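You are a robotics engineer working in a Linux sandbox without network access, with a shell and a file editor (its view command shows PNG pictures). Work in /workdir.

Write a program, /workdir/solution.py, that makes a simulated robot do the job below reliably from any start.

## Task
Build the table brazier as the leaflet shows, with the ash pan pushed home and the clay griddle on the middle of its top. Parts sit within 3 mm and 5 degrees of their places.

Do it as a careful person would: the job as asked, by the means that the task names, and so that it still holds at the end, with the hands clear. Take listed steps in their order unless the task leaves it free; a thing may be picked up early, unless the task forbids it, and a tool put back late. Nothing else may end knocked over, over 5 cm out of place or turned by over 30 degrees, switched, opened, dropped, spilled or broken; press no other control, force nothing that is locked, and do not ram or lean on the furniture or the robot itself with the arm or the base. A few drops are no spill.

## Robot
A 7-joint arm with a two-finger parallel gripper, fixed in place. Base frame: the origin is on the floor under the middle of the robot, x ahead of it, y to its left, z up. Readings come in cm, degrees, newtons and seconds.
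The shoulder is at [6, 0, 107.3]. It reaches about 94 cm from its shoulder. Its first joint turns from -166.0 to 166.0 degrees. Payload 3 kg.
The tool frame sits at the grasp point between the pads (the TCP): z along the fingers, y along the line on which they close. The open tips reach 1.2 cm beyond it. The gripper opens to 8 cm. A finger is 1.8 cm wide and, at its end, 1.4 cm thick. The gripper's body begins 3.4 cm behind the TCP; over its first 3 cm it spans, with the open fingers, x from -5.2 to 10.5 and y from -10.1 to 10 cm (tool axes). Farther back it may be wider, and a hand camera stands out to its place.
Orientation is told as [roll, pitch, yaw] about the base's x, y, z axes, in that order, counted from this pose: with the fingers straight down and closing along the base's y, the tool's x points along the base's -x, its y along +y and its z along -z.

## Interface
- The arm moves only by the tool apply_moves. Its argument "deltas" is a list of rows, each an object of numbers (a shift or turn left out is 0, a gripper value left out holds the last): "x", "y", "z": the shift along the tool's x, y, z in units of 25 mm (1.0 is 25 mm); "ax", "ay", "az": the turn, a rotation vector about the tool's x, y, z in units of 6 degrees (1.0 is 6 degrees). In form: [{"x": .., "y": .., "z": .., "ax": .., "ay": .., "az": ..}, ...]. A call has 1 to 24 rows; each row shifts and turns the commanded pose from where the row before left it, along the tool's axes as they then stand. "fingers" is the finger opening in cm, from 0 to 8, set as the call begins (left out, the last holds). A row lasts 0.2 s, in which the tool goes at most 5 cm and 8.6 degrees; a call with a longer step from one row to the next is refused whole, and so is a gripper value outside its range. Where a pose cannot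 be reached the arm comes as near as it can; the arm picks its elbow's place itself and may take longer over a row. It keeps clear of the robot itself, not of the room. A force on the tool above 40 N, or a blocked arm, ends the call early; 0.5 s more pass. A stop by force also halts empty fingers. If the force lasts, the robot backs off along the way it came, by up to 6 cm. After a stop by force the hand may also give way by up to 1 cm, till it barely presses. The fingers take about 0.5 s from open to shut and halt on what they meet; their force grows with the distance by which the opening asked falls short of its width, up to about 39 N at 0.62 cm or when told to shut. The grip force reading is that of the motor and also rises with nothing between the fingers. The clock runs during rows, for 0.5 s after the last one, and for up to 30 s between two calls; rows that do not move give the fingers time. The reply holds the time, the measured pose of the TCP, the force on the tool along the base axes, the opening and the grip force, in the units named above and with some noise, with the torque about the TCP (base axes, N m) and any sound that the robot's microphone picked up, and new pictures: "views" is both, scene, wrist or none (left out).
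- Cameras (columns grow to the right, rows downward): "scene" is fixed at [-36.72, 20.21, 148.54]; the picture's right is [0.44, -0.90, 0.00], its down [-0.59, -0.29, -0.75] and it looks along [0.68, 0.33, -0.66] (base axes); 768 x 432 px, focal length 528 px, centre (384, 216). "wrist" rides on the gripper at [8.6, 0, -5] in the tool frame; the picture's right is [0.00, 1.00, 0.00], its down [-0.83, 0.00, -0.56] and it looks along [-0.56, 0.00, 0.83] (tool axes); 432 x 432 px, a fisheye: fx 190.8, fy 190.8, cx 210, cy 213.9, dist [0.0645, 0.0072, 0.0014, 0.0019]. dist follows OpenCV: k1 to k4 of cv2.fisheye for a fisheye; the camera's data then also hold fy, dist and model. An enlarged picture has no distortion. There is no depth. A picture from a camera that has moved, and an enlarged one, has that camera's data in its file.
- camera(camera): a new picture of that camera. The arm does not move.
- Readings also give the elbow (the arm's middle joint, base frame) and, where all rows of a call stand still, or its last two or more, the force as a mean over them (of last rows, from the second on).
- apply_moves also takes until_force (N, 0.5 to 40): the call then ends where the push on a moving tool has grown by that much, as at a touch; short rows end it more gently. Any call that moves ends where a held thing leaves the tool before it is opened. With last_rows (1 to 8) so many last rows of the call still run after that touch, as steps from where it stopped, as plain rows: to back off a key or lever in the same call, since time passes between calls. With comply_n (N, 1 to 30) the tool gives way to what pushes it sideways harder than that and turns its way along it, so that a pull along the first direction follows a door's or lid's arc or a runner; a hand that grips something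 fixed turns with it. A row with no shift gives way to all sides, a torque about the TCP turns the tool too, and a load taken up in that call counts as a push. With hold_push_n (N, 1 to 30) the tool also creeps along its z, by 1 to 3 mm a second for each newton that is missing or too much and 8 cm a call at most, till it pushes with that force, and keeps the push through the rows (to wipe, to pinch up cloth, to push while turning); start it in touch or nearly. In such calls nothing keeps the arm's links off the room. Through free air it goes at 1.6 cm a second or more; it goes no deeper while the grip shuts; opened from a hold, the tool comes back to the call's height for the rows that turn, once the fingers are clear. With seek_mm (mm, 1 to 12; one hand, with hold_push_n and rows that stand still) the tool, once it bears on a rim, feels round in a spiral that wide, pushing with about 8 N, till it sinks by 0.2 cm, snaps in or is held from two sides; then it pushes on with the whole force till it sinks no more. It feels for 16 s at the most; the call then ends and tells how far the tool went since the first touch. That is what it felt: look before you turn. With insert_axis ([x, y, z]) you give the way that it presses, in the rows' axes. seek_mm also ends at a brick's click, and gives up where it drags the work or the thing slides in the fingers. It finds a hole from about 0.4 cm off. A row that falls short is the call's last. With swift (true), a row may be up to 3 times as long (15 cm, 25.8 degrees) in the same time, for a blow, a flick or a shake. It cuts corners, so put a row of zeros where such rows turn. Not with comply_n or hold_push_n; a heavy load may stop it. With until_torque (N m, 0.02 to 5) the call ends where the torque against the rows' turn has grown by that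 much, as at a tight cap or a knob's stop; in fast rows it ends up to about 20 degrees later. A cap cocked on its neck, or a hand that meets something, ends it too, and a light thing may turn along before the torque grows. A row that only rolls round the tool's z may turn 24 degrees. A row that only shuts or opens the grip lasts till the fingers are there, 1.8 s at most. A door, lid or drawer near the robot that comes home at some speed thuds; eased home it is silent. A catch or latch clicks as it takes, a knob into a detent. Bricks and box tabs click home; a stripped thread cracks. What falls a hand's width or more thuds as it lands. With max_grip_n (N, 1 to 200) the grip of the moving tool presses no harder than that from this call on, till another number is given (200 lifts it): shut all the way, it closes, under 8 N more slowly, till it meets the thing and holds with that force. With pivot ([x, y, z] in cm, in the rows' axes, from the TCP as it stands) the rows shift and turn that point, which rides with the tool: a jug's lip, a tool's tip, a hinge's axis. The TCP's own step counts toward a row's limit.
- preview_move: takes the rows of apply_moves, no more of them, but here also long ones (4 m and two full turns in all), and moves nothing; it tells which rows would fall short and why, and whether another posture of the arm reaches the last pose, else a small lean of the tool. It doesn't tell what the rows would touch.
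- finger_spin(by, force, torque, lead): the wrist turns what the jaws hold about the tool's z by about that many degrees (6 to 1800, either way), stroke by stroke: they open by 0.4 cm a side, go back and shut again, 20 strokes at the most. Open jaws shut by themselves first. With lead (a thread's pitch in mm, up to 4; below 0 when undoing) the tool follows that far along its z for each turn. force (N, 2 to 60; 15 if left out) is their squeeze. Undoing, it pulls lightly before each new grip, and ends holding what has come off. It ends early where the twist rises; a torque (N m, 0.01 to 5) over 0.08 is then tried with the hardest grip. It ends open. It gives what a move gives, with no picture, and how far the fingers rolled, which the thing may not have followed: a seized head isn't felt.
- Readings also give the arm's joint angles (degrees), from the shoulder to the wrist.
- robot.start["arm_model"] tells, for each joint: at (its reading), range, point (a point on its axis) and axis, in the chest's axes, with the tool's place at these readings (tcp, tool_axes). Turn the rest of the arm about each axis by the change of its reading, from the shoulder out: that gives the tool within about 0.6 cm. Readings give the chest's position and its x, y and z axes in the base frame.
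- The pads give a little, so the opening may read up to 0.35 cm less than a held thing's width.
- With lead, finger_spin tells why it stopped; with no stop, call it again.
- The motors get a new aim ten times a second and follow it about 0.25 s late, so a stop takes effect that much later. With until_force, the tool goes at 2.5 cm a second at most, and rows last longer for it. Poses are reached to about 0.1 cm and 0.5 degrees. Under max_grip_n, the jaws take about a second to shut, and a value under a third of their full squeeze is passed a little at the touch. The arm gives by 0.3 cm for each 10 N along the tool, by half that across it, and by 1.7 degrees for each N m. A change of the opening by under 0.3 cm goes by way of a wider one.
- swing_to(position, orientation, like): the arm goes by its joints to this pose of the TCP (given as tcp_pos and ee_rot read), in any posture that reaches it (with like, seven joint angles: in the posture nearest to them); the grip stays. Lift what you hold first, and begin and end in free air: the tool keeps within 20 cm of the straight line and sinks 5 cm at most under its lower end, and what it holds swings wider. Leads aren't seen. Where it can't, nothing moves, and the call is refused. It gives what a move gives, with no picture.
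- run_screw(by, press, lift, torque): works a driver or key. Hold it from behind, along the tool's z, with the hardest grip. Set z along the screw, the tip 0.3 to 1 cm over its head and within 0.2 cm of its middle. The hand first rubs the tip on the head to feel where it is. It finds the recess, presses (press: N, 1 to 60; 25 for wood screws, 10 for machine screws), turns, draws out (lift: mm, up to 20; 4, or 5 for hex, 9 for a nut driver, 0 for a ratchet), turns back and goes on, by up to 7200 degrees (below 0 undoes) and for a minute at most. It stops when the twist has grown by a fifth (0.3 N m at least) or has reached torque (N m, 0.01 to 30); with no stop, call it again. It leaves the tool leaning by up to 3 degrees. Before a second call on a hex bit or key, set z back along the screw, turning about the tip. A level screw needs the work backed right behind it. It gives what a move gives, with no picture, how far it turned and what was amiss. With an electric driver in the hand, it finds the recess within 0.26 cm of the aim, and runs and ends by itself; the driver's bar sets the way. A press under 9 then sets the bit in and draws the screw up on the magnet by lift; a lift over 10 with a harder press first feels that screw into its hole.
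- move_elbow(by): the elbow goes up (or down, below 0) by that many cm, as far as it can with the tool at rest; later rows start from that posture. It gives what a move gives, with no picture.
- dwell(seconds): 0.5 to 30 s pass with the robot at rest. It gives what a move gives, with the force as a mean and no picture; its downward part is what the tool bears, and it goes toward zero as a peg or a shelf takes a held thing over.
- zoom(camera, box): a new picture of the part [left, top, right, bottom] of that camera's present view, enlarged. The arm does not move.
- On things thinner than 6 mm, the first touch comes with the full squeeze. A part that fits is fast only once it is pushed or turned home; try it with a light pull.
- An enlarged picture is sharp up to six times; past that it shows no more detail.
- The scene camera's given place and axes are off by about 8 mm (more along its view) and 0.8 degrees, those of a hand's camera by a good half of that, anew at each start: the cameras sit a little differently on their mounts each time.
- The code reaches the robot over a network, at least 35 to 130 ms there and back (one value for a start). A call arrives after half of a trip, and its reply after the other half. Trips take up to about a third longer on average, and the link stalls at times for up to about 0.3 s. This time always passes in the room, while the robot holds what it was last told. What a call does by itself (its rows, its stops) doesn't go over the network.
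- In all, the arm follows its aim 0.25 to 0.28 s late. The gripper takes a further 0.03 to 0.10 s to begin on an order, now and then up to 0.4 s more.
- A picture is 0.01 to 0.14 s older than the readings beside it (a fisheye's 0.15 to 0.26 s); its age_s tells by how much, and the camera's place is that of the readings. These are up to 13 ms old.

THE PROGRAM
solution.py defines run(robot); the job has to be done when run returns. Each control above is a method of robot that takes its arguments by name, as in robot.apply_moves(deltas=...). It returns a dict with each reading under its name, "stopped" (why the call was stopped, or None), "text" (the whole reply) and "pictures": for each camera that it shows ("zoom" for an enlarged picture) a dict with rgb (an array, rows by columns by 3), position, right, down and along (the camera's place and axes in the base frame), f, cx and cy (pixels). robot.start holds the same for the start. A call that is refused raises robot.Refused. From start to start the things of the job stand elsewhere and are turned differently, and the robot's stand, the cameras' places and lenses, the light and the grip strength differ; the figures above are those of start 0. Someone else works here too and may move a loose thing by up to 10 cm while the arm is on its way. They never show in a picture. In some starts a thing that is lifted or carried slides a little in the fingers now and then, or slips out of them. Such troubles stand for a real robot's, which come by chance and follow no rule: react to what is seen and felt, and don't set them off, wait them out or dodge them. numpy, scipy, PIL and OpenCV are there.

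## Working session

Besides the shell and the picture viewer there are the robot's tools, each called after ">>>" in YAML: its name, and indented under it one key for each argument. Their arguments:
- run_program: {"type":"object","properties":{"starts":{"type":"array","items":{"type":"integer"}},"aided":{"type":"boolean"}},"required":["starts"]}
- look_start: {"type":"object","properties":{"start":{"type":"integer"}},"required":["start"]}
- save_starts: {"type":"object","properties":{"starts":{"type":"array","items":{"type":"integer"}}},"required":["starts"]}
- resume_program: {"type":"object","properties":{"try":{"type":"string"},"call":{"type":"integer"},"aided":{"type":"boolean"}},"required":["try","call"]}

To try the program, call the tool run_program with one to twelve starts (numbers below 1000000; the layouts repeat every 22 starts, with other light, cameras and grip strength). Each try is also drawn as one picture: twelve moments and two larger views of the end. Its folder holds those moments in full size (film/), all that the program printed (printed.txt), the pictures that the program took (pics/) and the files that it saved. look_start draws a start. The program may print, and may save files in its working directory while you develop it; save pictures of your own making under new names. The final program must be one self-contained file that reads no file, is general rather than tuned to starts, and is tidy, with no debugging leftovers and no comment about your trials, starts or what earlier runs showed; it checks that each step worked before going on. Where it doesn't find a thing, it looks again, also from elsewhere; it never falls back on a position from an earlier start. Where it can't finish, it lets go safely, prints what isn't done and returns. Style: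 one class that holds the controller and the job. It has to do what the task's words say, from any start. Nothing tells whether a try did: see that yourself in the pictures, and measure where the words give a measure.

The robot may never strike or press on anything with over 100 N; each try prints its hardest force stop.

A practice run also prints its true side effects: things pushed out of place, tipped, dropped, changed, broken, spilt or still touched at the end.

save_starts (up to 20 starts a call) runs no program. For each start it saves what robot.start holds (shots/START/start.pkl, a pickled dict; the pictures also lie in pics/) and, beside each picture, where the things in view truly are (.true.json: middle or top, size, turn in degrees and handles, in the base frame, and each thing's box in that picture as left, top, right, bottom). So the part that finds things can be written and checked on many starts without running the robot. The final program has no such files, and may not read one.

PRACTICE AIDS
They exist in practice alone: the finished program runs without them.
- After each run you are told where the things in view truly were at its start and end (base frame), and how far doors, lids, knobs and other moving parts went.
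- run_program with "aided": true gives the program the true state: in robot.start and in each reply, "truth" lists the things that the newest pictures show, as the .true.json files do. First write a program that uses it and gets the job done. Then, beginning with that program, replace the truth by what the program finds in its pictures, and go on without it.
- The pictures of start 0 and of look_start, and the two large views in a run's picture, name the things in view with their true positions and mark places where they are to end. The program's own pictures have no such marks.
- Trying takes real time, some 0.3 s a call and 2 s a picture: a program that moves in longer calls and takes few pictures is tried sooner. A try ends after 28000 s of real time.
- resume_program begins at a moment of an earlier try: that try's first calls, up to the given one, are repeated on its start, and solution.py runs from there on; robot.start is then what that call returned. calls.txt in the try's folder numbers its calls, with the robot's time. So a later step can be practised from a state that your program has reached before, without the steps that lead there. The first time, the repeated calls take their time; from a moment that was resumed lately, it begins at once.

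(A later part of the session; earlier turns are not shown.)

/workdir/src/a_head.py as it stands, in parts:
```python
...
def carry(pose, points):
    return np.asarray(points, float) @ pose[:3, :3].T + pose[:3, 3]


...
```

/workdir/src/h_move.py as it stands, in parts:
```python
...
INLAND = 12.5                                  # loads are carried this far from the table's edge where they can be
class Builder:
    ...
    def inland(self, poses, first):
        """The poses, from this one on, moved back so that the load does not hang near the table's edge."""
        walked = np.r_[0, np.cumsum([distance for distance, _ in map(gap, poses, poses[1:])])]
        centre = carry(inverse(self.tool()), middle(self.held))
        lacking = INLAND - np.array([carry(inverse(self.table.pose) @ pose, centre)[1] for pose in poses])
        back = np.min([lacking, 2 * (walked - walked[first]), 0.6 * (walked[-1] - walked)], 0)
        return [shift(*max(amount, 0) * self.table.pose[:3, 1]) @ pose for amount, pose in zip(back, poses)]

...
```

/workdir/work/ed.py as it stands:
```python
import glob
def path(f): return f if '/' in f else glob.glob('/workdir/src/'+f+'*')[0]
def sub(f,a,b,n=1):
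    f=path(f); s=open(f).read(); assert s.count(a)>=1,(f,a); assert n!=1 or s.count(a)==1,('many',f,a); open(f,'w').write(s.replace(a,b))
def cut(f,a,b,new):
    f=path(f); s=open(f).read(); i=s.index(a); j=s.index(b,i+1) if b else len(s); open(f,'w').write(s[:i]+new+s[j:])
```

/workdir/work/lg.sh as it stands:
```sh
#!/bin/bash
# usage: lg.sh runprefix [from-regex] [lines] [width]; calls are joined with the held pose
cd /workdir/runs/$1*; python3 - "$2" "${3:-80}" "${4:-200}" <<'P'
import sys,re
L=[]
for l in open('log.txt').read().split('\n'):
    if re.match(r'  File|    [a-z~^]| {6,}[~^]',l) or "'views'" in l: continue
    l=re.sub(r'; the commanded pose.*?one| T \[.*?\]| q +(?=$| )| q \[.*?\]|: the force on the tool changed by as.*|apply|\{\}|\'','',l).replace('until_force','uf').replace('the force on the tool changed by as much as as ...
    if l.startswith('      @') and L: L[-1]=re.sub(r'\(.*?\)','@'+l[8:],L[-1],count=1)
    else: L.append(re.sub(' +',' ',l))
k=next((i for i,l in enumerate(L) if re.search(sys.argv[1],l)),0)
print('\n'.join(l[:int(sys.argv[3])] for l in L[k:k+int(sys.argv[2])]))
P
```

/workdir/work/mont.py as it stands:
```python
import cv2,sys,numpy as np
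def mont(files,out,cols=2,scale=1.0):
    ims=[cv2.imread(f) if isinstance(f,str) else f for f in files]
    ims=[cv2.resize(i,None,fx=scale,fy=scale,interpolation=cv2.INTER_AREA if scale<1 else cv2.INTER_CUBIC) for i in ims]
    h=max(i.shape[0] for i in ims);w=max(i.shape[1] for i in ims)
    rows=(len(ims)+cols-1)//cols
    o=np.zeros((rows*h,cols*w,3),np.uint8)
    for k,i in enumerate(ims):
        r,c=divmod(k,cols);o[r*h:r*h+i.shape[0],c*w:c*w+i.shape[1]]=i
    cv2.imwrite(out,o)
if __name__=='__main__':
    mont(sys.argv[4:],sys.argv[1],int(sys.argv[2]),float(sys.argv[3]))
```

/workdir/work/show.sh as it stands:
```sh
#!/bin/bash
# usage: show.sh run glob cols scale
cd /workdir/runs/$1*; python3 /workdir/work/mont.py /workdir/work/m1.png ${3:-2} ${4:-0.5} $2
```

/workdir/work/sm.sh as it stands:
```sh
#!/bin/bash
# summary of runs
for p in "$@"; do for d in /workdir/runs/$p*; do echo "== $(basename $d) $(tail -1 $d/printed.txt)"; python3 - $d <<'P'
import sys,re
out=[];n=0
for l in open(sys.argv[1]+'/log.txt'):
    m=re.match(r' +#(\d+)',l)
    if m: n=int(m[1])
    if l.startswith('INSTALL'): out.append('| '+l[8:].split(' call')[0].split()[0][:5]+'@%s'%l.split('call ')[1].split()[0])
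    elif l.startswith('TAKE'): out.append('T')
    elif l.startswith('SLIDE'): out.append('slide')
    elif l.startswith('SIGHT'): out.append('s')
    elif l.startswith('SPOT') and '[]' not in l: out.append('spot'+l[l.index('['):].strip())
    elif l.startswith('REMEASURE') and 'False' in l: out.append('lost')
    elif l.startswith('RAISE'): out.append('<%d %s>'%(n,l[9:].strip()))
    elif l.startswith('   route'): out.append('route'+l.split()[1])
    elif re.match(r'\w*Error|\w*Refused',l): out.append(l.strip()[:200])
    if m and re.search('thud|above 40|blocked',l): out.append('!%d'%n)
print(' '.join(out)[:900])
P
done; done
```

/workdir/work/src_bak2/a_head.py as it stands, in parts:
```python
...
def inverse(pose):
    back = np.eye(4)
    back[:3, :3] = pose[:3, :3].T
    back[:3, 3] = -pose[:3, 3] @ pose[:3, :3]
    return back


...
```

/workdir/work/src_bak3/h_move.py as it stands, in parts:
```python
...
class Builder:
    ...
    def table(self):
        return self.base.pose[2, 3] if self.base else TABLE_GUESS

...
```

>>> run_program:
  starts: [100,101,102,103,104,105,106,107,108,109,110,111]

```text
start 100: the program ran to its end; ended at 717 s after 354 calls; force stops 0; side effects: none; picture: runs/034_start100/film.png
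truly, at the start (base frame, cm): pierced wall middle [42.0, 34.8, 79.3], turned 4.0 degrees; handle wall middle [41.6, 54.6, 75.5], turned -169.0 degrees; handle wall middle [41.5, 42.6, 79.3], turned 4.0 degrees; draught wall middle [42.2, 31.5, 79.3], turned 4.0 degrees; ash pan middle [58.8, 38.5, 75.7], turned -25.0 degrees; fire grate middle [58.0, 60.4, 75.5], turned 84.0 degrees; pot frame middle [0.0, 56.8, 75.0], turned -5.0 degrees; clay griddle middle [2.5, 34.5, 75.5], turned 110.0 degrees; wall rack middle [41.8, 37.6, 75.1], turned 4.0 degrees; brazier base middle [23.5, 44.1, 79.9], turned 0.0 degrees
truly, at the end (base frame, cm): pierced wall middle [23.6, 52.1, 80.3], turned 0.0 degrees; handle wall middle [16.8, 45.4, 80.3], turned 90.0 degrees; handle wall middle [30.4, 45.4, 80.3], turned -90.0 degrees; draught wall middle [23.5, 38.9, 80.3], turned 0.0 degrees; ash pan middle [58.0, 39.7, 75.7], turned 3.0 degrees; fire grate middle [58.0, 60.4, 75.5], turned 84.0 degrees; pot frame middle [0.0, 56.8, 75.0], turned -5.0 degrees; clay griddle middle [2.5, 34.5, 75.5], turned 110.0 degrees; wall rack middle [41.8, 37.5, 75.1], turned 3.0 degrees; brazier base middle [23.5, 44.2, 79.9], turned 0.0 degrees
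there is no free way for the arm
there is no free way for the arm
there is no free way for the arm
there is no free way for the arm
there is no free way for the arm
there is no free way for the arm
there is no free way for the arm
there is no free way for the arm
there is no free way for the arm
there is no free way for the arm
there is no free way for the arm
Not done: ash pan, grate, pot frame, griddle
calls 354 t 716.9 real 813 cpu 128

start 101: the program ran to its end; ended at 637 s after 331 calls; force stops 0; side effects: none; picture: runs/034_start101/film.png
truly, at the start (base frame, cm): pierced wall middle [48.6, 39.4, 79.3], turned -3.0 degrees; handle wall middle [48.8, 42.6, 79.3], turned -3.0 degrees; handle wall middle [49.0, 47.2, 79.3], turned -3.0 degrees; draught wall middle [48.5, 36.1, 79.3], turned -3.0 degrees; ash pan middle [64.9, 47.0, 75.7], turned -8.0 degrees; fire grate middle [48.1, 60.4, 75.5], turned 82.0 degrees; pot frame middle [6.0, 62.5, 75.0], turned 0.0 degrees; clay griddle middle [8.0, 44.0, 75.5], turned 20.0 degrees; brazier base middle [28.5, 49.1, 79.9], turned 0.0 degrees; wall rack middle [48.8, 42.2, 75.1], turned -3.0 degrees
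truly, at the end (base frame, cm): pierced wall middle [28.3, 57.1, 80.3], turned 0.0 degrees; handle wall middle [35.2, 50.5, 80.3], turned -90.0 degrees; handle wall middle [21.6, 50.5, 80.3], turned 90.0 degrees; draught wall middle [28.6, 44.0, 80.3], turned 0.0 degrees; ash pan middle [64.9, 46.5, 75.7], turned -10.0 degrees; fire grate middle [48.1, 60.4, 75.5], turned 82.0 degrees; pot frame middle [6.0, 62.5, 75.0], turned 0.0 degrees; clay griddle middle [8.0, 44.0, 75.5], turned 20.0 degrees; wall rack middle [48.7, 42.1, 75.1], turned -2.0 degrees; brazier base middle [28.5, 49.2, 79.9], turned 0.0 degrees
there is no free way for the arm
there is no free way for the arm
there is no free way for the arm
there is no free way for the arm
there is no free way for the arm
there is no free way for the arm
there is no free way for the arm
there is no free way for the arm
there is no free way for the arm
there is no free way for the arm
there is no free way for the arm
there is no free way for the arm
Not done: ash pan, grate, pot frame, griddle
calls 331 t 637.3 real 799 cpu 128

start 102: the program ran to its end; ended at 880 s after 382 calls; force stops 0; side effects: none; picture: runs/034_start102/film.png
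truly, at the start (base frame, cm): pierced wall middle [56.9, 37.1, 79.3], turned -6.0 degrees; handle wall middle [57.2, 40.3, 79.3], turned -6.0 degrees; handle wall middle [40.7, 58.7, 75.5], turned -179.0 degrees; draught wall middle [56.6, 33.7, 79.3], turned -6.0 degrees; ash pan middle [72.3, 37.3, 75.7], turned 177.0 degrees; fire grate middle [60.1, 57.7, 75.5], turned 2.0 degrees; pot frame middle [11.0, 57.5, 75.0], turned 0.0 degrees; clay griddle middle [13.0, 39.0, 75.5], turned 20.0 degrees; brazier base middle [33.5, 44.1, 79.9], turned 0.0 degrees; wall rack middle [57.2, 39.8, 75.1], turned -6.0 degrees
truly, at the end (base frame, cm): pierced wall middle [33.4, 52.4, 80.3], turned -1.0 degrees; handle wall middle [40.0, 45.6, 80.3], turned -91.0 degrees; handle wall middle [34.2, 49.5, 82.2], turned 80.0 degrees; draught wall middle [56.6, 33.7, 79.3], turned -6.0 degrees; ash pan middle [72.3, 37.3, 75.7], turned 177.0 degrees; fire grate middle [60.1, 57.7, 75.5], turned 2.0 degrees; pot frame middle [11.0, 57.5, 75.0], turned 0.0 degrees; clay griddle middle [13.0, 39.0, 75.5], turned 20.0 degrees; wall rack middle [57.2, 39.8, 75.1], turned -6.0 degrees; brazier base middle [33.2, 44.4, 79.9], turned -1.0 degrees
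the handle wall slipped out of the fingers
the handle wall is not where it was
the handle wall is no longer where it was
the handle wall is not where it was
the handle wall is not where it was
the handle wall is not where it was
the handle wall is not where it was
the handle wall is no longer where it was
the handle wall is no longer where it was
the handle wall is not where it was
the handle wall is not where it was
Not done: handle wall, draught wall, ash pan, grate, pot frame, griddle
calls 382 t 880.1 real 980 cpu 270

start 103: the program ran to its end; ended at 319 s after 143 calls; force stops 0; side effects: br mouth is still touched; br drawer is still touched; picture: runs/034_start103/film.png
truly, at the start (base frame, cm): pierced wall middle [58.3, 7.0, 79.3], turned -52.0 degrees; handle wall middle [60.9, 9.0, 79.3], turned -52.0 degrees; handle wall middle [76.1, 12.3, 75.5], turned -45.0 degrees; draught wall middle [55.7, 5.0, 79.3], turned -52.0 degrees; ash pan middle [72.2, -6.4, 75.7], turned -41.0 degrees; fire grate middle [91.9, 16.7, 75.5], turned -114.0 degrees; pot frame middle [44.9, 50.6, 75.0], turned -45.0 degrees; clay griddle middle [33.3, 35.6, 75.5], turned -25.0 degrees; brazier base middle [51.4, 25.2, 79.9], turned -45.0 degrees; hinge fork middle [15.4, 51.8, 76.8], turned -45.0 degrees; wall rack middle [60.5, 8.7, 75.1], turned -52.0 degrees; ring bracket middle [22.3, 59.2, 75.7], turned -41.0 degrees; brazier leaflet middle [75.6, 45.2, 87.3], turned -45.0 degrees
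truly, at the end (base frame, cm): pierced wall middle [57.1, 30.8, 80.3], turned -45.0 degrees; handle wall middle [57.1, 21.4, 80.3], turned -135.0 degrees; handle wall middle [47.6, 31.0, 80.3], turned 45.0 degrees; draught wall middle [47.7, 21.5, 80.3], turned -45.0 degrees; ash pan middle [46.4, 20.3, 77.7], turned -45.0 degrees; fire grate middle [91.9, 16.7, 75.5], turned -114.0 degrees; pot frame middle [44.9, 50.6, 75.0], turned -45.0 degrees; clay griddle middle [33.3, 35.6, 75.5], turned -25.0 degrees; brazier base middle [51.4, 25.2, 79.9], turned -45.0 degrees; wall rack middle [60.5, 8.8, 75.1], turned -52.0 degrees; brazier leaflet middle [75.6, 45.2, 87.3], turned -45.0 degrees; hinge fork middle [15.4, 51.8, 76.8], turned -45.0 degrees
the ash pan does not go through the notch
ise RuntimeError("there is no free way for the arm")
RuntimeError: there is no free way for the arm

calls 143 t 318.5 real 526 cpu 77

start 104: the program ran to its end; ended at 412 s after 200 calls; force stops 0; side effects: br drawer is still touched; picture: runs/034_start104/film.png
truly, at the start (base frame, cm): pierced wall middle [58.9, 5.3, 79.3], turned -35.0 degrees; handle wall middle [60.8, 7.9, 79.3], turned -35.0 degrees; handle wall middle [70.1, 20.1, 75.5], turned -99.0 degrees; draught wall middle [57.0, 2.5, 79.3], turned -35.0 degrees; ash pan middle [72.1, -3.8, 75.7], turned -39.0 degrees; fire grate middle [87.5, 13.4, 75.5], turned -68.0 degrees; pot frame middle [42.8, 52.2, 75.0], turned -44.0 degrees; clay griddle middle [29.5, 34.3, 75.5], turned 22.0 degrees; wall rack middle [60.5, 7.6, 75.1], turned -35.0 degrees; brazier base middle [51.4, 25.2, 79.9], turned -45.0 degrees
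truly, at the end (base frame, cm): pierced wall middle [62.3, 35.1, 80.3], turned -34.0 degrees; handle wall middle [64.2, 25.7, 80.3], turned -124.0 degrees; handle wall middle [53.0, 33.4, 80.3], turned 56.0 degrees; draught wall middle [54.9, 24.1, 80.3], turned -34.0 degrees; ash pan middle [45.8, 19.7, 77.8], turned -45.0 degrees; fire grate middle [87.5, 13.4, 75.5], turned -68.0 degrees; pot frame middle [42.8, 52.2, 75.0], turned -44.0 degrees; clay griddle middle [29.5, 34.3, 75.5], turned 22.0 degrees; wall rack middle [60.5, 7.5, 75.1], turned -35.0 degrees; brazier base middle [57.9, 28.4, 79.9], turned -34.0 degrees; brazier leaflet middle [75.6, 45.2, 87.3], turned -45.0 degrees
the ash pan does not go through the notch
the ash pan does not go through the notch
ise RuntimeError("there is no free way for the arm")
RuntimeError: there is no free way for the arm

calls 200 t 412.2 real 614 cpu 95

start 105: the program ran to its end; ended at 670 s after 332 calls; force stops 0; side effects: none; picture: runs/034_start105/film.png
truly, at the start (base frame, cm): pierced wall middle [47.7, 42.0, 79.3], turned -8.0 degrees; handle wall middle [48.2, 45.2, 79.3], turned -8.0 degrees; handle wall middle [42.0, 58.7, 75.5], turned -98.0 degrees; draught wall middle [47.3, 38.7, 79.3], turned -8.0 degrees; ash pan middle [65.6, 45.0, 75.7], turned 7.0 degrees; fire grate middle [61.9, 68.2, 75.5], turned 96.0 degrees; pot frame middle [1.7, 63.0, 75.0], turned -4.0 degrees; clay griddle middle [5.6, 43.0, 75.5], turned -88.0 degrees; wall rack middle [48.1, 44.7, 75.1], turned -8.0 degrees
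truly, at the end (base frame, cm): handle wall middle [35.3, 50.6, 80.3], turned -90.0 degrees; handle wall middle [21.7, 50.5, 80.3], turned 90.0 degrees; draught wall middle [28.6, 43.9, 80.3], turned 0.0 degrees; ash pan middle [66.3, 44.8, 75.7], turned 7.0 degrees; fire grate middle [61.9, 68.2, 75.5], turned 96.0 degrees; pot frame middle [1.7, 63.0, 75.0], turned -4.0 degrees; clay griddle middle [5.6, 43.0, 75.5], turned -88.0 degrees; wall rack middle [48.1, 44.7, 75.1], turned -8.0 degrees; brazier base middle [28.5, 49.2, 79.9], turned 0.0 degrees
there is no free way for the arm
there is no free way for the arm
there is no free way for the arm
there is no free way for the arm
there is no free way for the arm
there is no free way for the arm
there is no free way for the arm
there is no free way for the arm
there is no free way for the arm
there is no free way for the arm
there is no free way for the arm
there is no free way for the arm
Not done: ash pan, grate, pot frame, griddle
calls 332 t 670.4 real 783 cpu 120

start 106: the program ran to its end; ended at 202 s after 123 calls; force stops 0; side effects: br vents is still touched; picture: runs/034_start106/film.png
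truly, at the start (base frame, cm): pierced wall middle [52.9, 48.4, 79.3], turned 0.0 degrees; handle wall middle [52.9, 51.7, 79.3], turned 0.0 degrees; handle wall middle [34.8, 70.0, 75.5], turned -167.0 degrees; draught wall middle [52.8, 45.1, 79.3], turned 0.0 degrees; ash pan middle [70.0, 47.8, 75.7], turned -27.0 degrees; fire grate middle [57.9, 67.5, 75.5], turned -88.0 degrees; pot frame middle [11.0, 67.5, 75.0], turned 0.0 degrees; clay griddle middle [13.0, 49.0, 75.5], turned 20.0 degrees; hinge fork middle [-10.7, 47.5, 76.8], turned 0.0 degrees; column sleeve middle [-20.0, 48.5, 77.7], turned 0.0 degrees; ring bracket middle [-11.1, 57.6, 75.7], turned 4.0 degrees; hinge pin middle [-30.0, 45.7, 74.9], turned 0.0 degrees
truly, at the end (base frame, cm): pierced wall middle [53.5, 48.5, 79.4], turned 0.0 degrees; handle wall middle [52.9, 51.7, 79.3], turned 0.0 degrees; handle wall middle [34.8, 70.0, 75.5], turned -167.0 degrees; draught wall middle [52.8, 45.1, 79.3], turned 0.0 degrees; ash pan middle [70.0, 47.8, 75.7], turned -27.0 degrees; fire grate middle [57.9, 67.5, 75.5], turned -88.0 degrees; pot frame middle [11.0, 67.5, 75.0], turned 0.0 degrees; clay griddle middle [13.0, 49.0, 75.5], turned 20.0 degrees; wall rack middle [52.9, 51.3, 75.1], turned 0.0 degrees; brazier base middle [33.6, 54.5, 79.9], turned 2.0 degrees; brazier leaflet middle [36.5, 85.4, 87.3], turned 0.0 degrees
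the pierced wall does not go in
come to rest where it should")
RuntimeError: the pierced wall does not come to rest where it should

calls 123 t 202.5 real 479 cpu 78

start 107: the program ran to its end; ended at 628 s after 324 calls; force stops 0; side effects: none; picture: runs/034_start107/film.png
truly, at the start (base frame, cm): pierced wall middle [56.7, 2.4, 79.3], turned -51.0 degrees; handle wall middle [59.2, 4.4, 79.3], turned -51.0 degrees; handle wall middle [67.5, 18.4, 75.5], turned -60.0 degrees; draught wall middle [54.1, 0.3, 79.3], turned -51.0 degrees; ash pan middle [69.0, -8.8, 75.7], turned -43.0 degrees; fire grate middle [82.7, 7.9, 75.5], turned 93.0 degrees; pot frame middle [41.4, 47.0, 75.0], turned -45.0 degrees; clay griddle middle [24.9, 33.0, 75.5], turned -80.0 degrees; wall rack middle [58.8, 4.2, 75.1], turned -51.0 degrees
truly, at the end (base frame, cm): pierced wall middle [53.5, 27.4, 80.3], turned -45.0 degrees; handle wall middle [53.6, 17.9, 80.3], turned -135.0 degrees; handle wall middle [44.0, 27.4, 80.3], turned 45.0 degrees; draught wall middle [44.2, 17.9, 80.3], turned -45.0 degrees; ash pan middle [68.9, -13.4, 75.7], turned -48.0 degrees; fire grate middle [82.7, 7.9, 75.5], turned 93.0 degrees; pot frame middle [41.4, 47.0, 75.0], turned -45.0 degrees; clay griddle middle [24.9, 33.0, 75.5], turned -80.0 degrees; wall rack middle [58.9, 4.2, 75.1], turned -50.0 degrees; brazier base middle [47.8, 21.7, 79.9], turned -45.0 degrees
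the ash pan is no longer where it was
there is no free way for the arm
there is no free way for the arm
there is no free way for the arm
there is no free way for the arm
there is no free way for the arm
there is no free way for the arm
there is no free way for the arm
there is no free way for the arm
there is no free way for the arm
there is no free way for the arm
there is no free way for the arm
Not done: ash pan, grate, pot frame, griddle
calls 324 t 628.1 real 755 cpu 114

start 108: the program ran to its end; ended at 374 s after 172 calls; force stops 0; side effects: none; picture: runs/034_start108/film.png
truly, at the start (base frame, cm): pierced wall middle [48.3, 26.9, 79.3], turned -40.0 degrees; handle wall middle [57.8, 36.3, 75.8], turned -34.0 degrees; handle wall middle [45.7, 60.5, 75.5], turned -42.0 degrees; draught wall middle [46.1, 24.3, 79.3], turned -40.0 degrees; ash pan middle [71.6, 23.3, 75.7], turned -63.0 degrees; fire grate middle [80.1, 41.6, 75.5], turned 47.0 degrees; pot frame middle [31.1, 71.1, 75.0], turned -45.0 degrees; clay griddle middle [14.5, 60.7, 75.5], turned 39.0 degrees; hinge fork middle [1.3, 73.0, 76.8], turned -45.0 degrees
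truly, at the end (base frame, cm): pierced wall middle [42.8, 52.1, 80.3], turned -45.0 degrees; handle wall middle [43.0, 42.5, 80.3], turned -135.0 degrees; handle wall middle [48.7, 53.7, 75.8], turned -41.0 degrees; draught wall middle [46.1, 24.4, 79.3], turned -41.0 degrees; ash pan middle [71.6, 23.3, 75.7], turned -63.0 degrees; fire grate middle [80.1, 41.6, 75.5], turned 47.0 degrees; pot frame middle [31.1, 71.1, 75.0], turned -45.0 degrees; clay griddle middle [14.5, 60.7, 75.5], turned 39.0 degrees; brazier leaflet middle [61.4, 66.4, 87.3], turned -45.0 degrees; brazier base middle [37.2, 46.4, 79.9], turned -45.0 degrees; wall rack middle [50.1, 29.0, 75.1], turned -41.0 degrees
the handle wall does not come to rest where it should
e {item.kind} slipped out of the fingers")
RuntimeError: the handle wall slipped out of the fingers

calls 172 t 373.9 real 588 cpu 97

start 109: the program ran to its end; ended at 369 s after 168 calls; force stops 0; side effects: br mouth is still touched; br drawer is still touched; picture: runs/034_start109/film.png
truly, at the start (base frame, cm): pierced wall middle [46.0, 46.4, 79.3], turned -2.0 degrees; handle wall middle [47.3, 49.5, 79.3], turned 178.0 degrees; handle wall middle [40.7, 65.5, 75.5], turned -77.0 degrees; draught wall middle [45.9, 43.1, 79.3], turned -2.0 degrees; ash pan middle [64.5, 47.9, 75.7], turned -147.0 degrees; fire grate middle [56.0, 66.6, 75.5], turned 85.0 degrees; pot frame middle [6.6, 67.5, 75.0], turned 0.0 degrees; clay griddle middle [6.1, 45.3, 75.5], turned 44.0 degrees; hinge fork middle [-15.7, 47.5, 76.8], turned 0.0 degrees; column sleeve middle [-25.0, 48.5, 77.7], turned 0.0 degrees; ring bracket middle [-16.1, 57.6, 75.7], turned 4.0 degrees; hinge pin middle [-35.0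, 45.7, 74.9], turned 0.0 degrees
truly, at the end (base frame, cm): pierced wall middle [28.5, 62.1, 80.3], turned 0.0 degrees; handle wall middle [35.4, 55.6, 80.3], turned -90.0 degrees; handle wall middle [21.7, 55.6, 80.3], turned 90.0 degrees; draught wall middle [28.6, 49.0, 80.3], turned 0.0 degrees; ash pan middle [28.5, 47.4, 77.6], turned 0.0 degrees; fire grate middle [56.0, 66.6, 75.5], turned 85.0 degrees; pot frame middle [6.6, 67.5, 75.0], turned 0.0 degrees; clay griddle middle [6.1, 45.3, 75.5], turned 44.0 degrees; brazier base middle [28.5, 54.2, 79.9], turned 0.0 degrees; wall rack middle [46.1, 49.2, 75.1], turned -2.0 degrees; brazier leaflet middle [31.5, 85.4, 87.3], turned 0.0 degrees; hinge fork middle [-15.7, 47.5, 76.8], turned 0.0 degrees
the ash pan does not go through the notch
ise RuntimeError("there is no free way for the arm")
RuntimeError: there is no free way for the arm

calls 168 t 368.5 real 587 cpu 94

start 110: the program ran to its end; ended at 624 s after 292 calls; force stops 0; side effects: none; picture: runs/034_start110/film.png
truly, at the start (base frame, cm): pierced wall middle [43.0, 47.6, 79.3], turned -9.0 degrees; handle wall middle [43.5, 50.8, 79.3], turned -9.0 degrees; handle wall middle [36.1, 67.9, 75.5], turned -96.0 degrees; draught wall middle [42.5, 44.3, 79.3], turned -9.0 degrees; ash pan middle [60.7, 46.4, 75.7], turned -4.0 degrees; fire grate middle [57.2, 72.0, 75.5], turned 166.0 degrees; pot frame middle [1.0, 67.5, 75.0], turned 0.0 degrees; clay griddle middle [2.8, 48.9, 75.5], turned 21.0 degrees; brazier base middle [23.5, 54.1, 79.9], turned 0.0 degrees; hinge fork middle [-20.7, 47.5, 76.8], turned 0.0 degrees; ring bracket middle [-21.1, 57.6, 75.7], turned 4.0 degrees
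truly, at the end (base frame, cm): handle wall middle [30.3, 55.4, 80.3], turned -90.0 degrees; draught wall middle [23.4, 49.0, 80.3], turned 0.0 degrees; ash pan middle [23.6, 53.5, 77.5], turned 0.0 degrees; fire grate middle [23.6, 55.5, 81.1], turned 180.0 degrees; pot frame middle [23.5, 55.6, 85.9], turned 0.0 degrees; clay griddle middle [23.5, 55.7, 88.5], turned -1.0 degrees; brazier base middle [23.5, 54.2, 79.9], turned 0.0 degrees; wall rack middle [43.5, 50.4, 75.1], turned -9.0 degrees; brazier leaflet middle [26.5, 85.4, 87.3], turned 0.0 degrees
the fingers did not get the griddle
calls 292 t 624.1 real 773 cpu 122

start 111: the program ran to its end; ended at 696 s after 353 calls; force stops 0; side effects: none; picture: runs/034_start111/film.png
truly, at the start (base frame, cm): pierced wall middle [51.4, 36.1, 79.3], turned -3.0 degrees; handle wall middle [48.0, 56.4, 75.5], turned -115.0 degrees; handle wall middle [51.7, 43.9, 79.3], turned -3.0 degrees; draught wall middle [51.2, 32.7, 79.3], turned -3.0 degrees; ash pan middle [69.6, 36.3, 75.7], turned -6.0 degrees; fire grate middle [67.2, 59.0, 75.5], turned 82.0 degrees; pot frame middle [5.7, 60.2, 75.0], turned -90.0 degrees; clay griddle middle [13.0, 39.0, 75.5], turned 20.0 degrees; brazier base middle [33.5, 44.1, 79.9], turned 0.0 degrees; brazier leaflet middle [36.5, 75.4, 87.3], turned 0.0 degrees
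truly, at the end (base frame, cm): pierced wall middle [33.5, 52.1, 80.3], turned 0.0 degrees; handle wall middle [26.7, 45.4, 80.3], turned 90.0 degrees; handle wall middle [40.3, 45.6, 80.3], turned -90.0 degrees; draught wall middle [33.6, 38.9, 80.3], turned 0.0 degrees; ash pan middle [69.9, 35.7, 75.7], turned -5.0 degrees; fire grate middle [67.2, 59.0, 75.5], turned 82.0 degrees; pot frame middle [5.7, 60.2, 75.0], turned -90.0 degrees; clay griddle middle [13.0, 39.0, 75.5], turned 20.0 degrees; wall rack middle [51.5, 38.8, 75.1], turned -2.0 degrees; brazier base middle [33.5, 44.2, 79.9], turned 0.0 degrees
there is no free way for the arm
there is no free way for the arm
there is no free way for the arm
there is no free way for the arm
there is no free way for the arm
there is no free way for the arm
there is no free way for the arm
there is no free way for the arm
there is no free way for the arm
there is no free way for the arm
there is no free way for the arm
there is no free way for the arm
Not done: ash pan, grate, pot frame, griddle
calls 353 t 696.4 real 825 cpu 133
```

```bash
cd /workdir/work; ./sm.sh 034 | cut -c1-520; ./lg.sh 034_start101 'INSTALL ash' 26 170
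```

```text
== 034_start100 calls 354 t 716.9 real 813 cpu 128
| pierc@20 T s s | handl@52 T s | handl@80 slide T s s s | draug@128 T s | ash@159 lost T s T s route-3.6 <189 travel there is no free way for the arm> T s route-3.5 <205 travel there is no free way for the arm> T s route-3.5 <221 travel there is no free way for the arm> T s route-3.6 <237 travel there is no free way for the arm> T s route-3.5 <253 travel there is no free way for the arm> T s route-3.5 <269 travel there is no free way for the arm> T s route-3.5 <285 travel there is no free way for the arm> T s rout
== 034_start101 calls 331 t 637.3 real 799 cpu 128
| pierc@20 T s | handl@45 T s | handl@69 T s s | draug@100 T s s | ash@133 T s route-2.1 <144 travel there is no free way for the arm> T s route-2.1 <160 travel there is no free way for the arm> T s route-2.1 <176 travel there is no free way for the arm> T s route-2.1 <192 travel there is no free way for the arm> lost T s route-2.1 <211 travel there is no free way for the arm> T s route-2.1 <227 travel there is no free way for the arm> T s route-2.1 <243 travel there is no free way for the arm> T s route-2.1 <259 t
== 034_start102 calls 382 t 880.1 real 980 cpu 270
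spot['ash pan'] spot['ash pan'] spot['ash pan'] | pierc@36 T s s | handl@66 T s s | handl@97 slide T s route-1.6 <122 travel the handle wall slipped out of the fingers> lost lost lost lost <135 locate the handle wall is not where it was> spot['ash pan'] spot['ash pan'] spot['ash pan'] lost lost lost T lost <173 take the handle wall is no longer where it was> lost lost lost lost <187 locate the handle wall is not where it was> spot['ash pan'] spot['ash pan'] spot['ash pan'] lost lost lost lost <222 locate the handle
== 034_start103 calls 143 t 318.5 real 526 cpu 77
| pierc@20 T s | handl@43 T s | handl@68 T s s | draug@99 T s | ash@123 T s route-1.7 s <143 advance the ash pan does not go through the notch> route-3.0 <143 travel there is no free way for the arm> RuntimeError: the ash pan does not go through the notch RuntimeError: there is no free way for the arm
== 034_start104 calls 200 t 412.2 real 614 cpu 95
| pierc@20 T s s | handl@51 T s | handl@76 slide T s s | draug@123 T s s | ash@153 T s route-1.7 s <174 advance the ash pan does not go through the notch> route-1.1 T s route-1.7 s <200 advance the ash pan does not go through the notch> route-3.3 <200 travel there is no free way for the arm> RuntimeError: the ash pan does not go through the notch RuntimeError: there is no free way for the arm
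== 034_start105 calls 332 t 670.4 real 783 cpu 120
| pierc@20 T s | handl@44 T s s | handl@74 slide T s s | draug@113 T s | ash@140 T s route-2.1 <151 travel there is no free way for the arm> T s route-2.1 <167 travel there is no free way for the arm> T s route-2.1 <183 travel there is no free way for the arm> T s route-2.1 <199 travel there is no free way for the arm> T s route-2.1 <215 travel there is no free way for the arm> T s route-2.1 <231 travel there is no free way for the arm> T s route-2.1 <247 travel there is no free way for the arm> T s route-2.1 <263 
== 034_start106 calls 123 t 202.5 real 479 cpu 78
| pierc@20 T s s s s s s <114 enter the pierced wall does not go in> <123 sink the pierced wall does not come to rest where it should> RuntimeError: the pierced wall does not go in RuntimeError: the pierced wall does not come to rest where it should
== 034_start107 calls 324 t 628.1 real 755 cpu 114
| pierc@20 T s s | handl@52 T s s | handl@86 T s s | draug@114 T s | ash@138 T lost <143 take the ash pan is no longer where it was> T s route-2.6 <159 travel there is no free way for the arm> T s route-2.6 <175 travel there is no free way for the arm> T s route-2.6 <191 travel there is no free way for the arm> T s route-2.6 <207 travel there is no free way for the arm> T s route-2.6 <223 travel there is no free way for the arm> T s route-2.6 <239 travel there is no free way for the arm> T s route-2.6 <255 travel t
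== 034_start108 calls 172 t 373.9 real 588 cpu 97
| pierc@20 T s s | handl@50 T s s | handl@79 slide slide T s s s s s <170 sink the handle wall does not come to rest where it should> !172 <172 travel the handle wall slipped out of the fingers> RuntimeError: the handle wall does not come to rest where it should RuntimeError: the handle wall slipped out of the fingers
== 034_start109 calls 168 t 368.5 real 587 cpu 94
| pierc@20 T s s | handl@51 T s | handl@74 slide T s s s | draug@122 T s | ash@146 T s route-1.9 s <168 advance the ash pan does not go through the notch> route-2.9 <168 travel there is no free way for the arm> RuntimeError: the ash pan does not go through the notch RuntimeError: there is no free way for the arm
== 034_start110 calls 292 t 624.1 real 773 cpu 122
| pierc@20 T s s | handl@59 T s s s | handl@98 slide T s s | draug@135 T s | ash@161 T s route-1.8 s | grate@194 slide T s s | pot@231 T s s | gridd@255 T <264 take the fingers did not get the griddle> T s s
== 034_start111 calls 353 t 696.4 real 825 cpu 133
| pierc@20 T s | handl@45 T s | handl@72 slide T s s s s | draug@126 T s s | ash@154 T s route-2.4 <166 travel there is no free way for the arm> T s route-2.4 <182 travel there is no free way for the arm> lost T s route-2.4 <201 travel there is no free way for the arm> T s route-2.4 <217 travel there is no free way for the arm> T s route-2.4 <233 travel there is no free way for the arm> lost T s route-2.4 <252 travel there is no free way for the arm> T s route-2.5 <268 travel there is no free way for the arm> T s r
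INSTALL ash pan call 133 cpu 77
ROUND call 133
 #134 t277.8 12 (35.23 -3.25 14.85 | -0.1 -4.9 -21.4) F [0.5, 0.3, 1.0] w 1.36 0.0 
REMEASURE ash pan True (35.76 -8.15 0.07 | -0.0 -0.0 -8.3) change (0.17 0.12 -0.00 | 0.0 0.0 -0.8) d020_re_ash_pan
TAKE ash pan (-0.00 -1.60 1.60 | 0.0 -0.0 90.0)
 #137 t283.7 14 {fingers: 3.3} (35.54 -9.82 7.63 | -0.2 0.2 81.7) F [-0.4, 0.3, 0.0] w 3.34 0.0 
REMEASURE ash pan True (35.71 -8.14 0.06 | -0.0 -0.0 -8.2) change (-0.05 0.00 -0.00 | 0.0 0.0 0.1) d021_re_ash_pan
 #140 t286.6 3 {uf: 6} (35.41 -9.79 4.16 | 0.3 -0.1 81.5) F [-0.7, -0.2, -0.8] w 3.34 0.1
 #141 t288.6 7 {uf: 5} (35.27 -9.81 1.69 | 0.3 -0.1 81.5) F [0.3, 0.3, 0.2] w 3.34 0.1 
 #142 t290.1 4 {fingers: 0.0} (35.28 -9.81 1.71 | 0.2 -0.1 81.5) F [0.29, 0.0, -0.04] w 1.37 20.9
 #143 t292.1 7 {uf: 15} @(35.67 -8.10 2.96 | -0.0 0.0 -8.4) F [0.2, 0.7, -0.8] w 1.37 21.0 
SIGHT ash pan base (0.00 0.00 0.00 | 0.0 0.0 -0.0) item (35.66 -8.01 2.94 | 0.4 0.0 -8.4) from grip (-0.16 -0.01 0.10 | 0.0 -0.3 -0.1) [0.88/86] d022_sight_ash_pan
 route -2.1 32
RAISE in travel there is no free way for the arm
 #145 t295.9 2 (35.36 -9.87 4.79 | 0.1 0.2 82.1) F [-0.1, 0.0, -1.6] w 1.37 21.1
 #146 t297.8 7 {uf: 6} @(35.58 -8.11 0.58 | -0.0 0.1 -7.8) F [0.4, 0.3, -1.7] w 1.37 20.9 
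 #147 t300.1 11 {uf: 4} @(35.67 -8.07 0.04 | 0.3 0.0 -7.8) F [0.1, 0.0, 0.5] w 1.37 20.4 STOP 9
 #148 t301.4 3 {fingers: 3.3} (35.36 -9.84 1.69 | -0.0 -0.1 82.1) F [0.15, -0.12, 0.07] w 3.27 0.0
 #149 t304.3 5 {uf: 10} (35.25 -9.82 7.50 | -0.0 -0.1 82.1) F [0.7, 0.6, 0.6] w 3.27 0.0
ROUND call 149
 #150 t305.9 4 (36.21 -4.31 14.69 | -0.3 -4.9 68.4) F [0.0, 0.6, 0.0] w 3.27 0.0
REMEASURE ash pan True (35.62 -8.12 0.06 | -0.0 -0.0 -7.9) change (-0.09 0.00 -0.00 | 0.0 0.0 0.3) d023_re_ash_pan
TAKE ash pan (-0.00 -1.60 1.60 | 0.0 -0.0 90.0)
 #153 t309.6 4 {fingers: 3.3} (35.34 -9.76 7.70 | 0.1 -0.1 82.1) F [0.7, 0.0, 0.5] w 3.27 0.1
REMEASURE ash pan True (35.63 -8.13 0.06 | -0.0 -0.0 -7.8) change (0.01 -0.00 -0.00 | 0.0 0.0 0.0) d024_re_ash_pan
 #156 t312.6 3 {uf: 6} (35.30 -9.70 4.21 | 0.2 0.0 82.1) F [0.6, 0.3, -0.4] w 3.27 0.0
```

```bash
cd /workdir/work; python3 - <<'E'
from ed import *
sub('h','''        lacking = INLAND - np.array([carry(inverse(self.table.pose) @ pose, centre)[1] for pose in poses])
        back = np.min([lacking, ''','''        depths = np.array([carry(inverse(self.table.pose) @ pose, centre)[1] for pose in poses])
        back = np.min([min(INLAND, depths[-1]) - depths, ''')
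E
./lg.sh 034_start106 'TAKE' 42 190 | grep -v BASE; ./show.sh 034_start106 'd00[4-6]_sight*.jpg' 1 0.5
```

```text
TAKE pierced wall (0.00 -0.00 8.45 | 0.0 -0.0 180.0)
 #24 t72.5 4 {fingers: 1.3} (19.27 -7.12 15.26 | 0.2 -0.1 -0.5) F [-0.8, -0.3, 0.0] w 1.28 0.1
REMEASURE pierced wall True (19.32 -7.10 0.80 | -0.1 -0.0 179.7) change (-0.01 0.04 0.00 | 0.1 -0.0 0.2) d003_re_pierced_wall
 #27 t75.8 3 {uf: 6} (19.46 -7.12 11.63 | 0.2 0.0 -0.4) F [0.7, -0.1, 0.7] w 1.28 0.1
 #28 t77.6 6 {uf: 5} (19.39 -7.14 9.33 | 0.2 0.0 -0.4) F [0.0, 0.0, 0.8] w 1.28 0.0
 #29 t79.2 4 {fingers: 0.0} (19.38 -7.13 9.33 | 0.2 0.0 -0.4) F [0.04, -0.17, 0.24] w 0.24 35.7
 #30 t81.2 7 {uf: 15} @(19.27 -7.11 3.81 | 0.0 -0.0 179.6) F [-0.2, 0.0, -1.5] w 0.24 36.2 
 #31 t84.8 14 (-0.01 6.66 20.58 | 0.1 -0.1 0.1) F [0.1, -0.5, -1.1] w 0.24 36.2 
SIGHT pierced wall base (-0.00 0.01 0.00 | -0.0 0.0 0.0) item (-0.47 6.63 12.26 | -0.0 -1.3 -179.8) from grip (0.27 -0.04 -0.13 | -0.0 1.3 -0.1) [0.93/226, 0.93/226] d004_sight_pierced_wall
 #35 t91.2 3 {uf: 6} @(0.01 6.65 11.27 | -0.1 -0.2 179.6) F [-0.5, 0.1, -1.4] w 0.24 35.9
 #36 t92.0 1 {uf: 6} @(-0.05 6.54 11.24 | 0.4 0.0 -179.8) F [0.4, -0.7, -2.3] w 0.24 36.1
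 #37 t92.8 1 {uf: 6} @(-0.01 6.55 11.29 | 0.4 0.0 -179.8) F [0.3, -0.1, -2.1] w 0.24 35.7
 #38 t93.7 1 {uf: 6} @(0.05 6.57 11.33 | 0.5 -0.1 -179.9) F [-1.5, -0.8, -1.9] w 0.24 35.9
 #39 t96.2 14 {uf: 3} @(0.05 6.57 10.95 | 0.5 0.0 -179.9) F [-0.5, -0.6, -2.4] w 0.24 35.6 STOP 10
 #40 t97.0 1 @(0.03 6.61 11.36 | 0.4 0.0 -179.8) F [0.5, -0.7, -2.1] w 0.24 35.9
SIGHT pierced wall base (0.00 -0.02 -0.00 | -0.0 0.0 -0.0) item (-0.20 6.59 11.51 | 0.4 -0.5 -179.8) from grip (0.41 -0.04 -0.27 | 0.0 1.9 -0.1) [0.91/226, 0.90/226] d005_sight_pierced_wall
 #44 t103.4 1 {uf: 6} @(0.09 6.53 11.24 | 0.4 -0.1 180.0) F [1.0, -1.1, -1.3] w 0.24 36.5
 #45 t104.2 1 {uf: 6} @(-0.02 6.58 11.24 | -0.0 0.2 179.7) F [0.0, -1.3, -2.4] w 0.24 36.2
 #46 t105.7 14 {uf: 3} @(-0.04 6.58 11.17 | 0.2 0.1 179.6) F [-0.5, -1.4, -2.3] w 0.24 35.7 STOP 4
 #47 t106.5 1 @(-0.04 6.57 11.24 | -0.2 0.2 179.9) F [0.0, -1.7, -2.1] w 0.24 36.2
 #48 t107.3 1 {uf: 6} @(0.05 6.56 11.27 | -0.2 0.3 179.9) F [0.2, -1.8, -1.7] w 0.24 36.1
 #49 t109.7 14 {uf: 3} @(0.05 6.53 11.02 | -0.3 0.3 180.0) F [0.2, -1.1, -3.2] w 0.24 36.2 STOP 9
 #50 t110.5 1 @(0.11 6.57 11.29 | -0.3 0.2 179.9) F [-0.4, -1.9, -1.9] w 0.24 36.2
SIGHT pierced wall base (-0.02 -0.01 -0.01 | -0.0 0.0 -0.0) item (0.04 6.57 11.39 | -0.3 0.2 179.9) from grip (0.48 -0.04 -0.37 | 0.0 1.9 -0.1) [0.89/226, 0.90/226] d006_sight_pierced_wall
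 #54 t116.5 1 {uf: 6} @(0.04 6.59 11.38 | -0.2 0.4 179.8) F [0.5, -1.6, -0.7] w 0.24 35.7
 #55 t117.3 1 {uf: 6} @(-0.02 6.56 11.29 | 0.4 0.1 180.0) F [0.1, -2.0, -1.8] w 0.24 35.6
 #56 t118.2 1 {uf: 6} @(-0.02 6.64 11.25 | 0.2 -0.4 180.0) F [0.3, -3.8, -1.9] w 0.24 36.3
 #57 t119.7 14 {uf: 3} @(-0.01 6.67 11.11 | 0.2 0.1 179.7) F [0.1, -4.7, -0.2] w 0.24 35.9 STOP 4
 #58 t120.6 1 @(-0.09 6.73 11.31 | 0.3 -0.3 179.7) F [0.4, -3.7, -2.0] w 0.24 35.9
 #59 t121.4 1 {uf: 6} @(-0.08 6.68 11.29 | -0.3 -0.1 -179.6) F [-0.5, -4.2, -2.7] w 0.24 36.2
 #60 t122.2 1 {uf: 6} @(0.15 6.63 11.40 | -0.2 0.2 -179.9) F [-0.6, -2.5, -3.1] w 0.24 36.1
 #61 t123.0 1 {uf: 6} @(0.11 6.63 11.34 | -0.3 0.4 -179.9) F [1.0, -2.4, -1.7] w 0.24 35.8
 #62 t124.8 14 {uf: 3} @(0.02 6.61 11.12 | -0.1 0.5 180.0) F [0.4, -0.3, -1.7] w 0.24 36.0 STOP 6
 #63 t125.6 1 @(-0.06 6.61 11.33 | -0.2 0.1 -179.8) F [0.2, -3.7, -2.7] w 0.24 36.1
 #64 t126.5 1 {uf: 6} @(0.05 6.56 11.30 | -0.5 0.2 -179.6) F [-0.1, -0.4, -2.6] w 0.24 35.7
 #65 t127.4 1 {uf: 6} @(-0.02 6.44 11.28 | 0.2 -0.0 179.9) F [-0.1, 0.6, -2.5] w 0.24 36.6
 #66 t129.1 14 {uf: 3} @(-0.04 6.38 11.16 | 0.3 -0.0 179.9) F [0.4, 0.0, -1.0] w 0.24 35.7 STOP 6
 #67 t129.9 1 @(0.09 6.38 11.30 | 0.2 -0.0 179.9) F [-0.6, -0.1, -2.1] w 0.24 36.1
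```

View /workdir/work/m1.png

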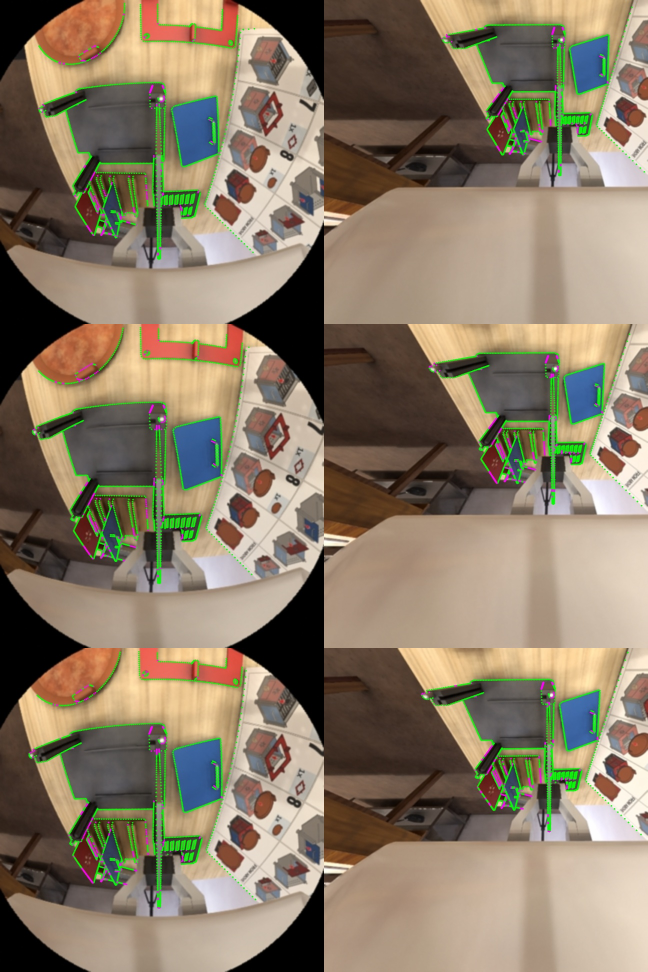

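```bash
cd /workdir/runs/034_start106; ls pics | head -30 | tr '\n' ' '; grep -m1 CAL log.txt; python3 /workdir/work/mont.py /workdir/work/m1.png 2 0.7 pics/000_scene.png $(ls pics/*zoom*.png | sed -n 8p); grep -h SIGHT ../034_*/log.txt | grep pierced | sed 's/.*from grip//' | cut -c1-100
```

```text
000_scene.json 000_scene.png 000_wrist.json 000_wrist.png 002_wrist.json 002_wrist.png 005_wrist.json 005_wrist.png 006_zoom.json 006_zoom.png 008_wrist.json 008_wrist.png 009_zoom.json 009_zoom.png 012_wrist.json 012_wrist.png 013_zoom.json 013_zoom.png 016_wrist.json 016_wrist.png 017_zoom.json 017_zoom.png 020_wrist.json 020_wrist.png 022_wrist.json 022_wrist.png 025_wrist.json 025_wrist.png 028_wrist.json 028_wrist.png CAL (33.44 55.50 73.99 | -0.0 -0.0 0.1) lens (-0.08 -0.48 -0.72 | -0.2 -0.0 0.3) table (0.00 -18.92 -0.00 | 0.0 0.0 -0.1)
 (-0.25 -0.02 0.10 | -0.0 -0.4 0.2) ['0.53/191', '0.53/191', '0.78/145']  d004_sight_pierced_wall
 (-0.13 -0.03 0.12 | -0.0 -0.2 0.3) ['0.58/193', '0.70/193', '0.84/137']  d005_sight_pierced_wall
 (-0.09 0.00 -0.08 | -0.0 0.5 0.2) ['0.72/226', '0.51/226', '0.51/147']  d004_sight_pierced_wall
 (-0.00 -0.02 0.11 | -0.0 -0.1 -0.0) ['0.76/200', '0.83/200', '0.66/106']  d006_sight_pierced_wall
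 (-0.00 -0.01 0.09 | -0.1 -0.0 -0.1) ['0.77/212', '0.77/212', '0.71/105']  d007_sight_pierced_wall
 (-0.08 -0.03 -0.04 | -0.1 0.2 -0.2) ['0.89/212', '0.76/212', '0.57/141']  d004_sight_pierced_wall
 (0.26 -0.04 0.04 | -0.1 0.2 0.0) ['0.80/198', '0.82/198', '0.92/152']  d004_sight_pierced_wall
 (0.26 -0.05 0.06 | -0.1 0.1 0.1) ['0.78/198', '0.80/198', '0.95/151']  d005_sight_pierced_wall
 (0.05 -0.02 0.04 | -0.1 0.1 0.1) ['0.51/198', '0.50/198', '0.65/147']  d004_sight_pierced_wall
 (0.27 -0.04 -0.13 | -0.0 1.3 -0.1) ['0.93/226', '0.93/226']  d004_sight_pierced_wall
 (0.41 -0.04 -0.27 | 0.0 1.9 -0.1) ['0.91/226', '0.90/226']  d005_sight_pierced_wall
 (0.48 -0.04 -0.37 | 0.0 1.9 -0.1) ['0.89/226', '0.90/226']  d006_sight_pierced_wall
 (0.50 -0.04 -0.45 | 0.1 1.5 -0.1) ['0.86/226', '0.90/226']  d007_sight_pierced_wall
 (0.66 -0.04 -0.47 | 0.1 3.2 0.0) ['0.90/226', '0.79/226']  d008_sight_pierced_wall
 (0.53 -0.04 -0.26 | 0.1 3.9 -0.1) ['0.90/226', '0.92/226']  d009_sight_pierced_wall
 (0.60 -0.04 0.52 | -0.1 -1.4 0.0) ['0.75/210', '0.73/210', '0.81/143']  d004_sight_pierced_wall
 (0.59 -0.04 0.52 | -0.1 -1.3 0.0) ['0.73/209', '0.78/209', '0.80/142']  d005_sight_pierced_wall
 (-0.09 -0.00 0.06 | 0.1 0.4 0.3) ['0.57/209', '0.60/209', '0.65/153']  d004_sight_pierced_wall
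 (-0.09 0.00 0.05 | 0.2 0.6 0.2) ['0.66/211', '0.56/211', '0.78/153']  d005_sight_pierced_wall
 (-0.05 -0.01 -0.43 | -0.0 0.7 0.0) ['0.56/226', '0.50/226', '0.36/154']  d004_sight_pierced_wall
 (0.07 -0.01 -0.09 | -0.1 0.1 0.0) ['0.48/226', '0.46/226', '0.55/156']  d005_sight_pierced_wall
 (0.20 -0.03 -0.00 | -0.2 0.0 -0.3) ['0.75/216', '0.53/216', '0.58/134']  d004_sight_pierced_wall
 (0.20 -0.03 -0.00 | -0.2 0.0 -0.2) ['0.54/216', '0.58/216', '0.61/133']  d005_sight_pierced_wall
 (0.08 -0.01 -0.04 | 0.1 -0.2 -0.1) ['0.91/205', '0.94/205', '0.54/145']  d004_sight_pierced_wall
```

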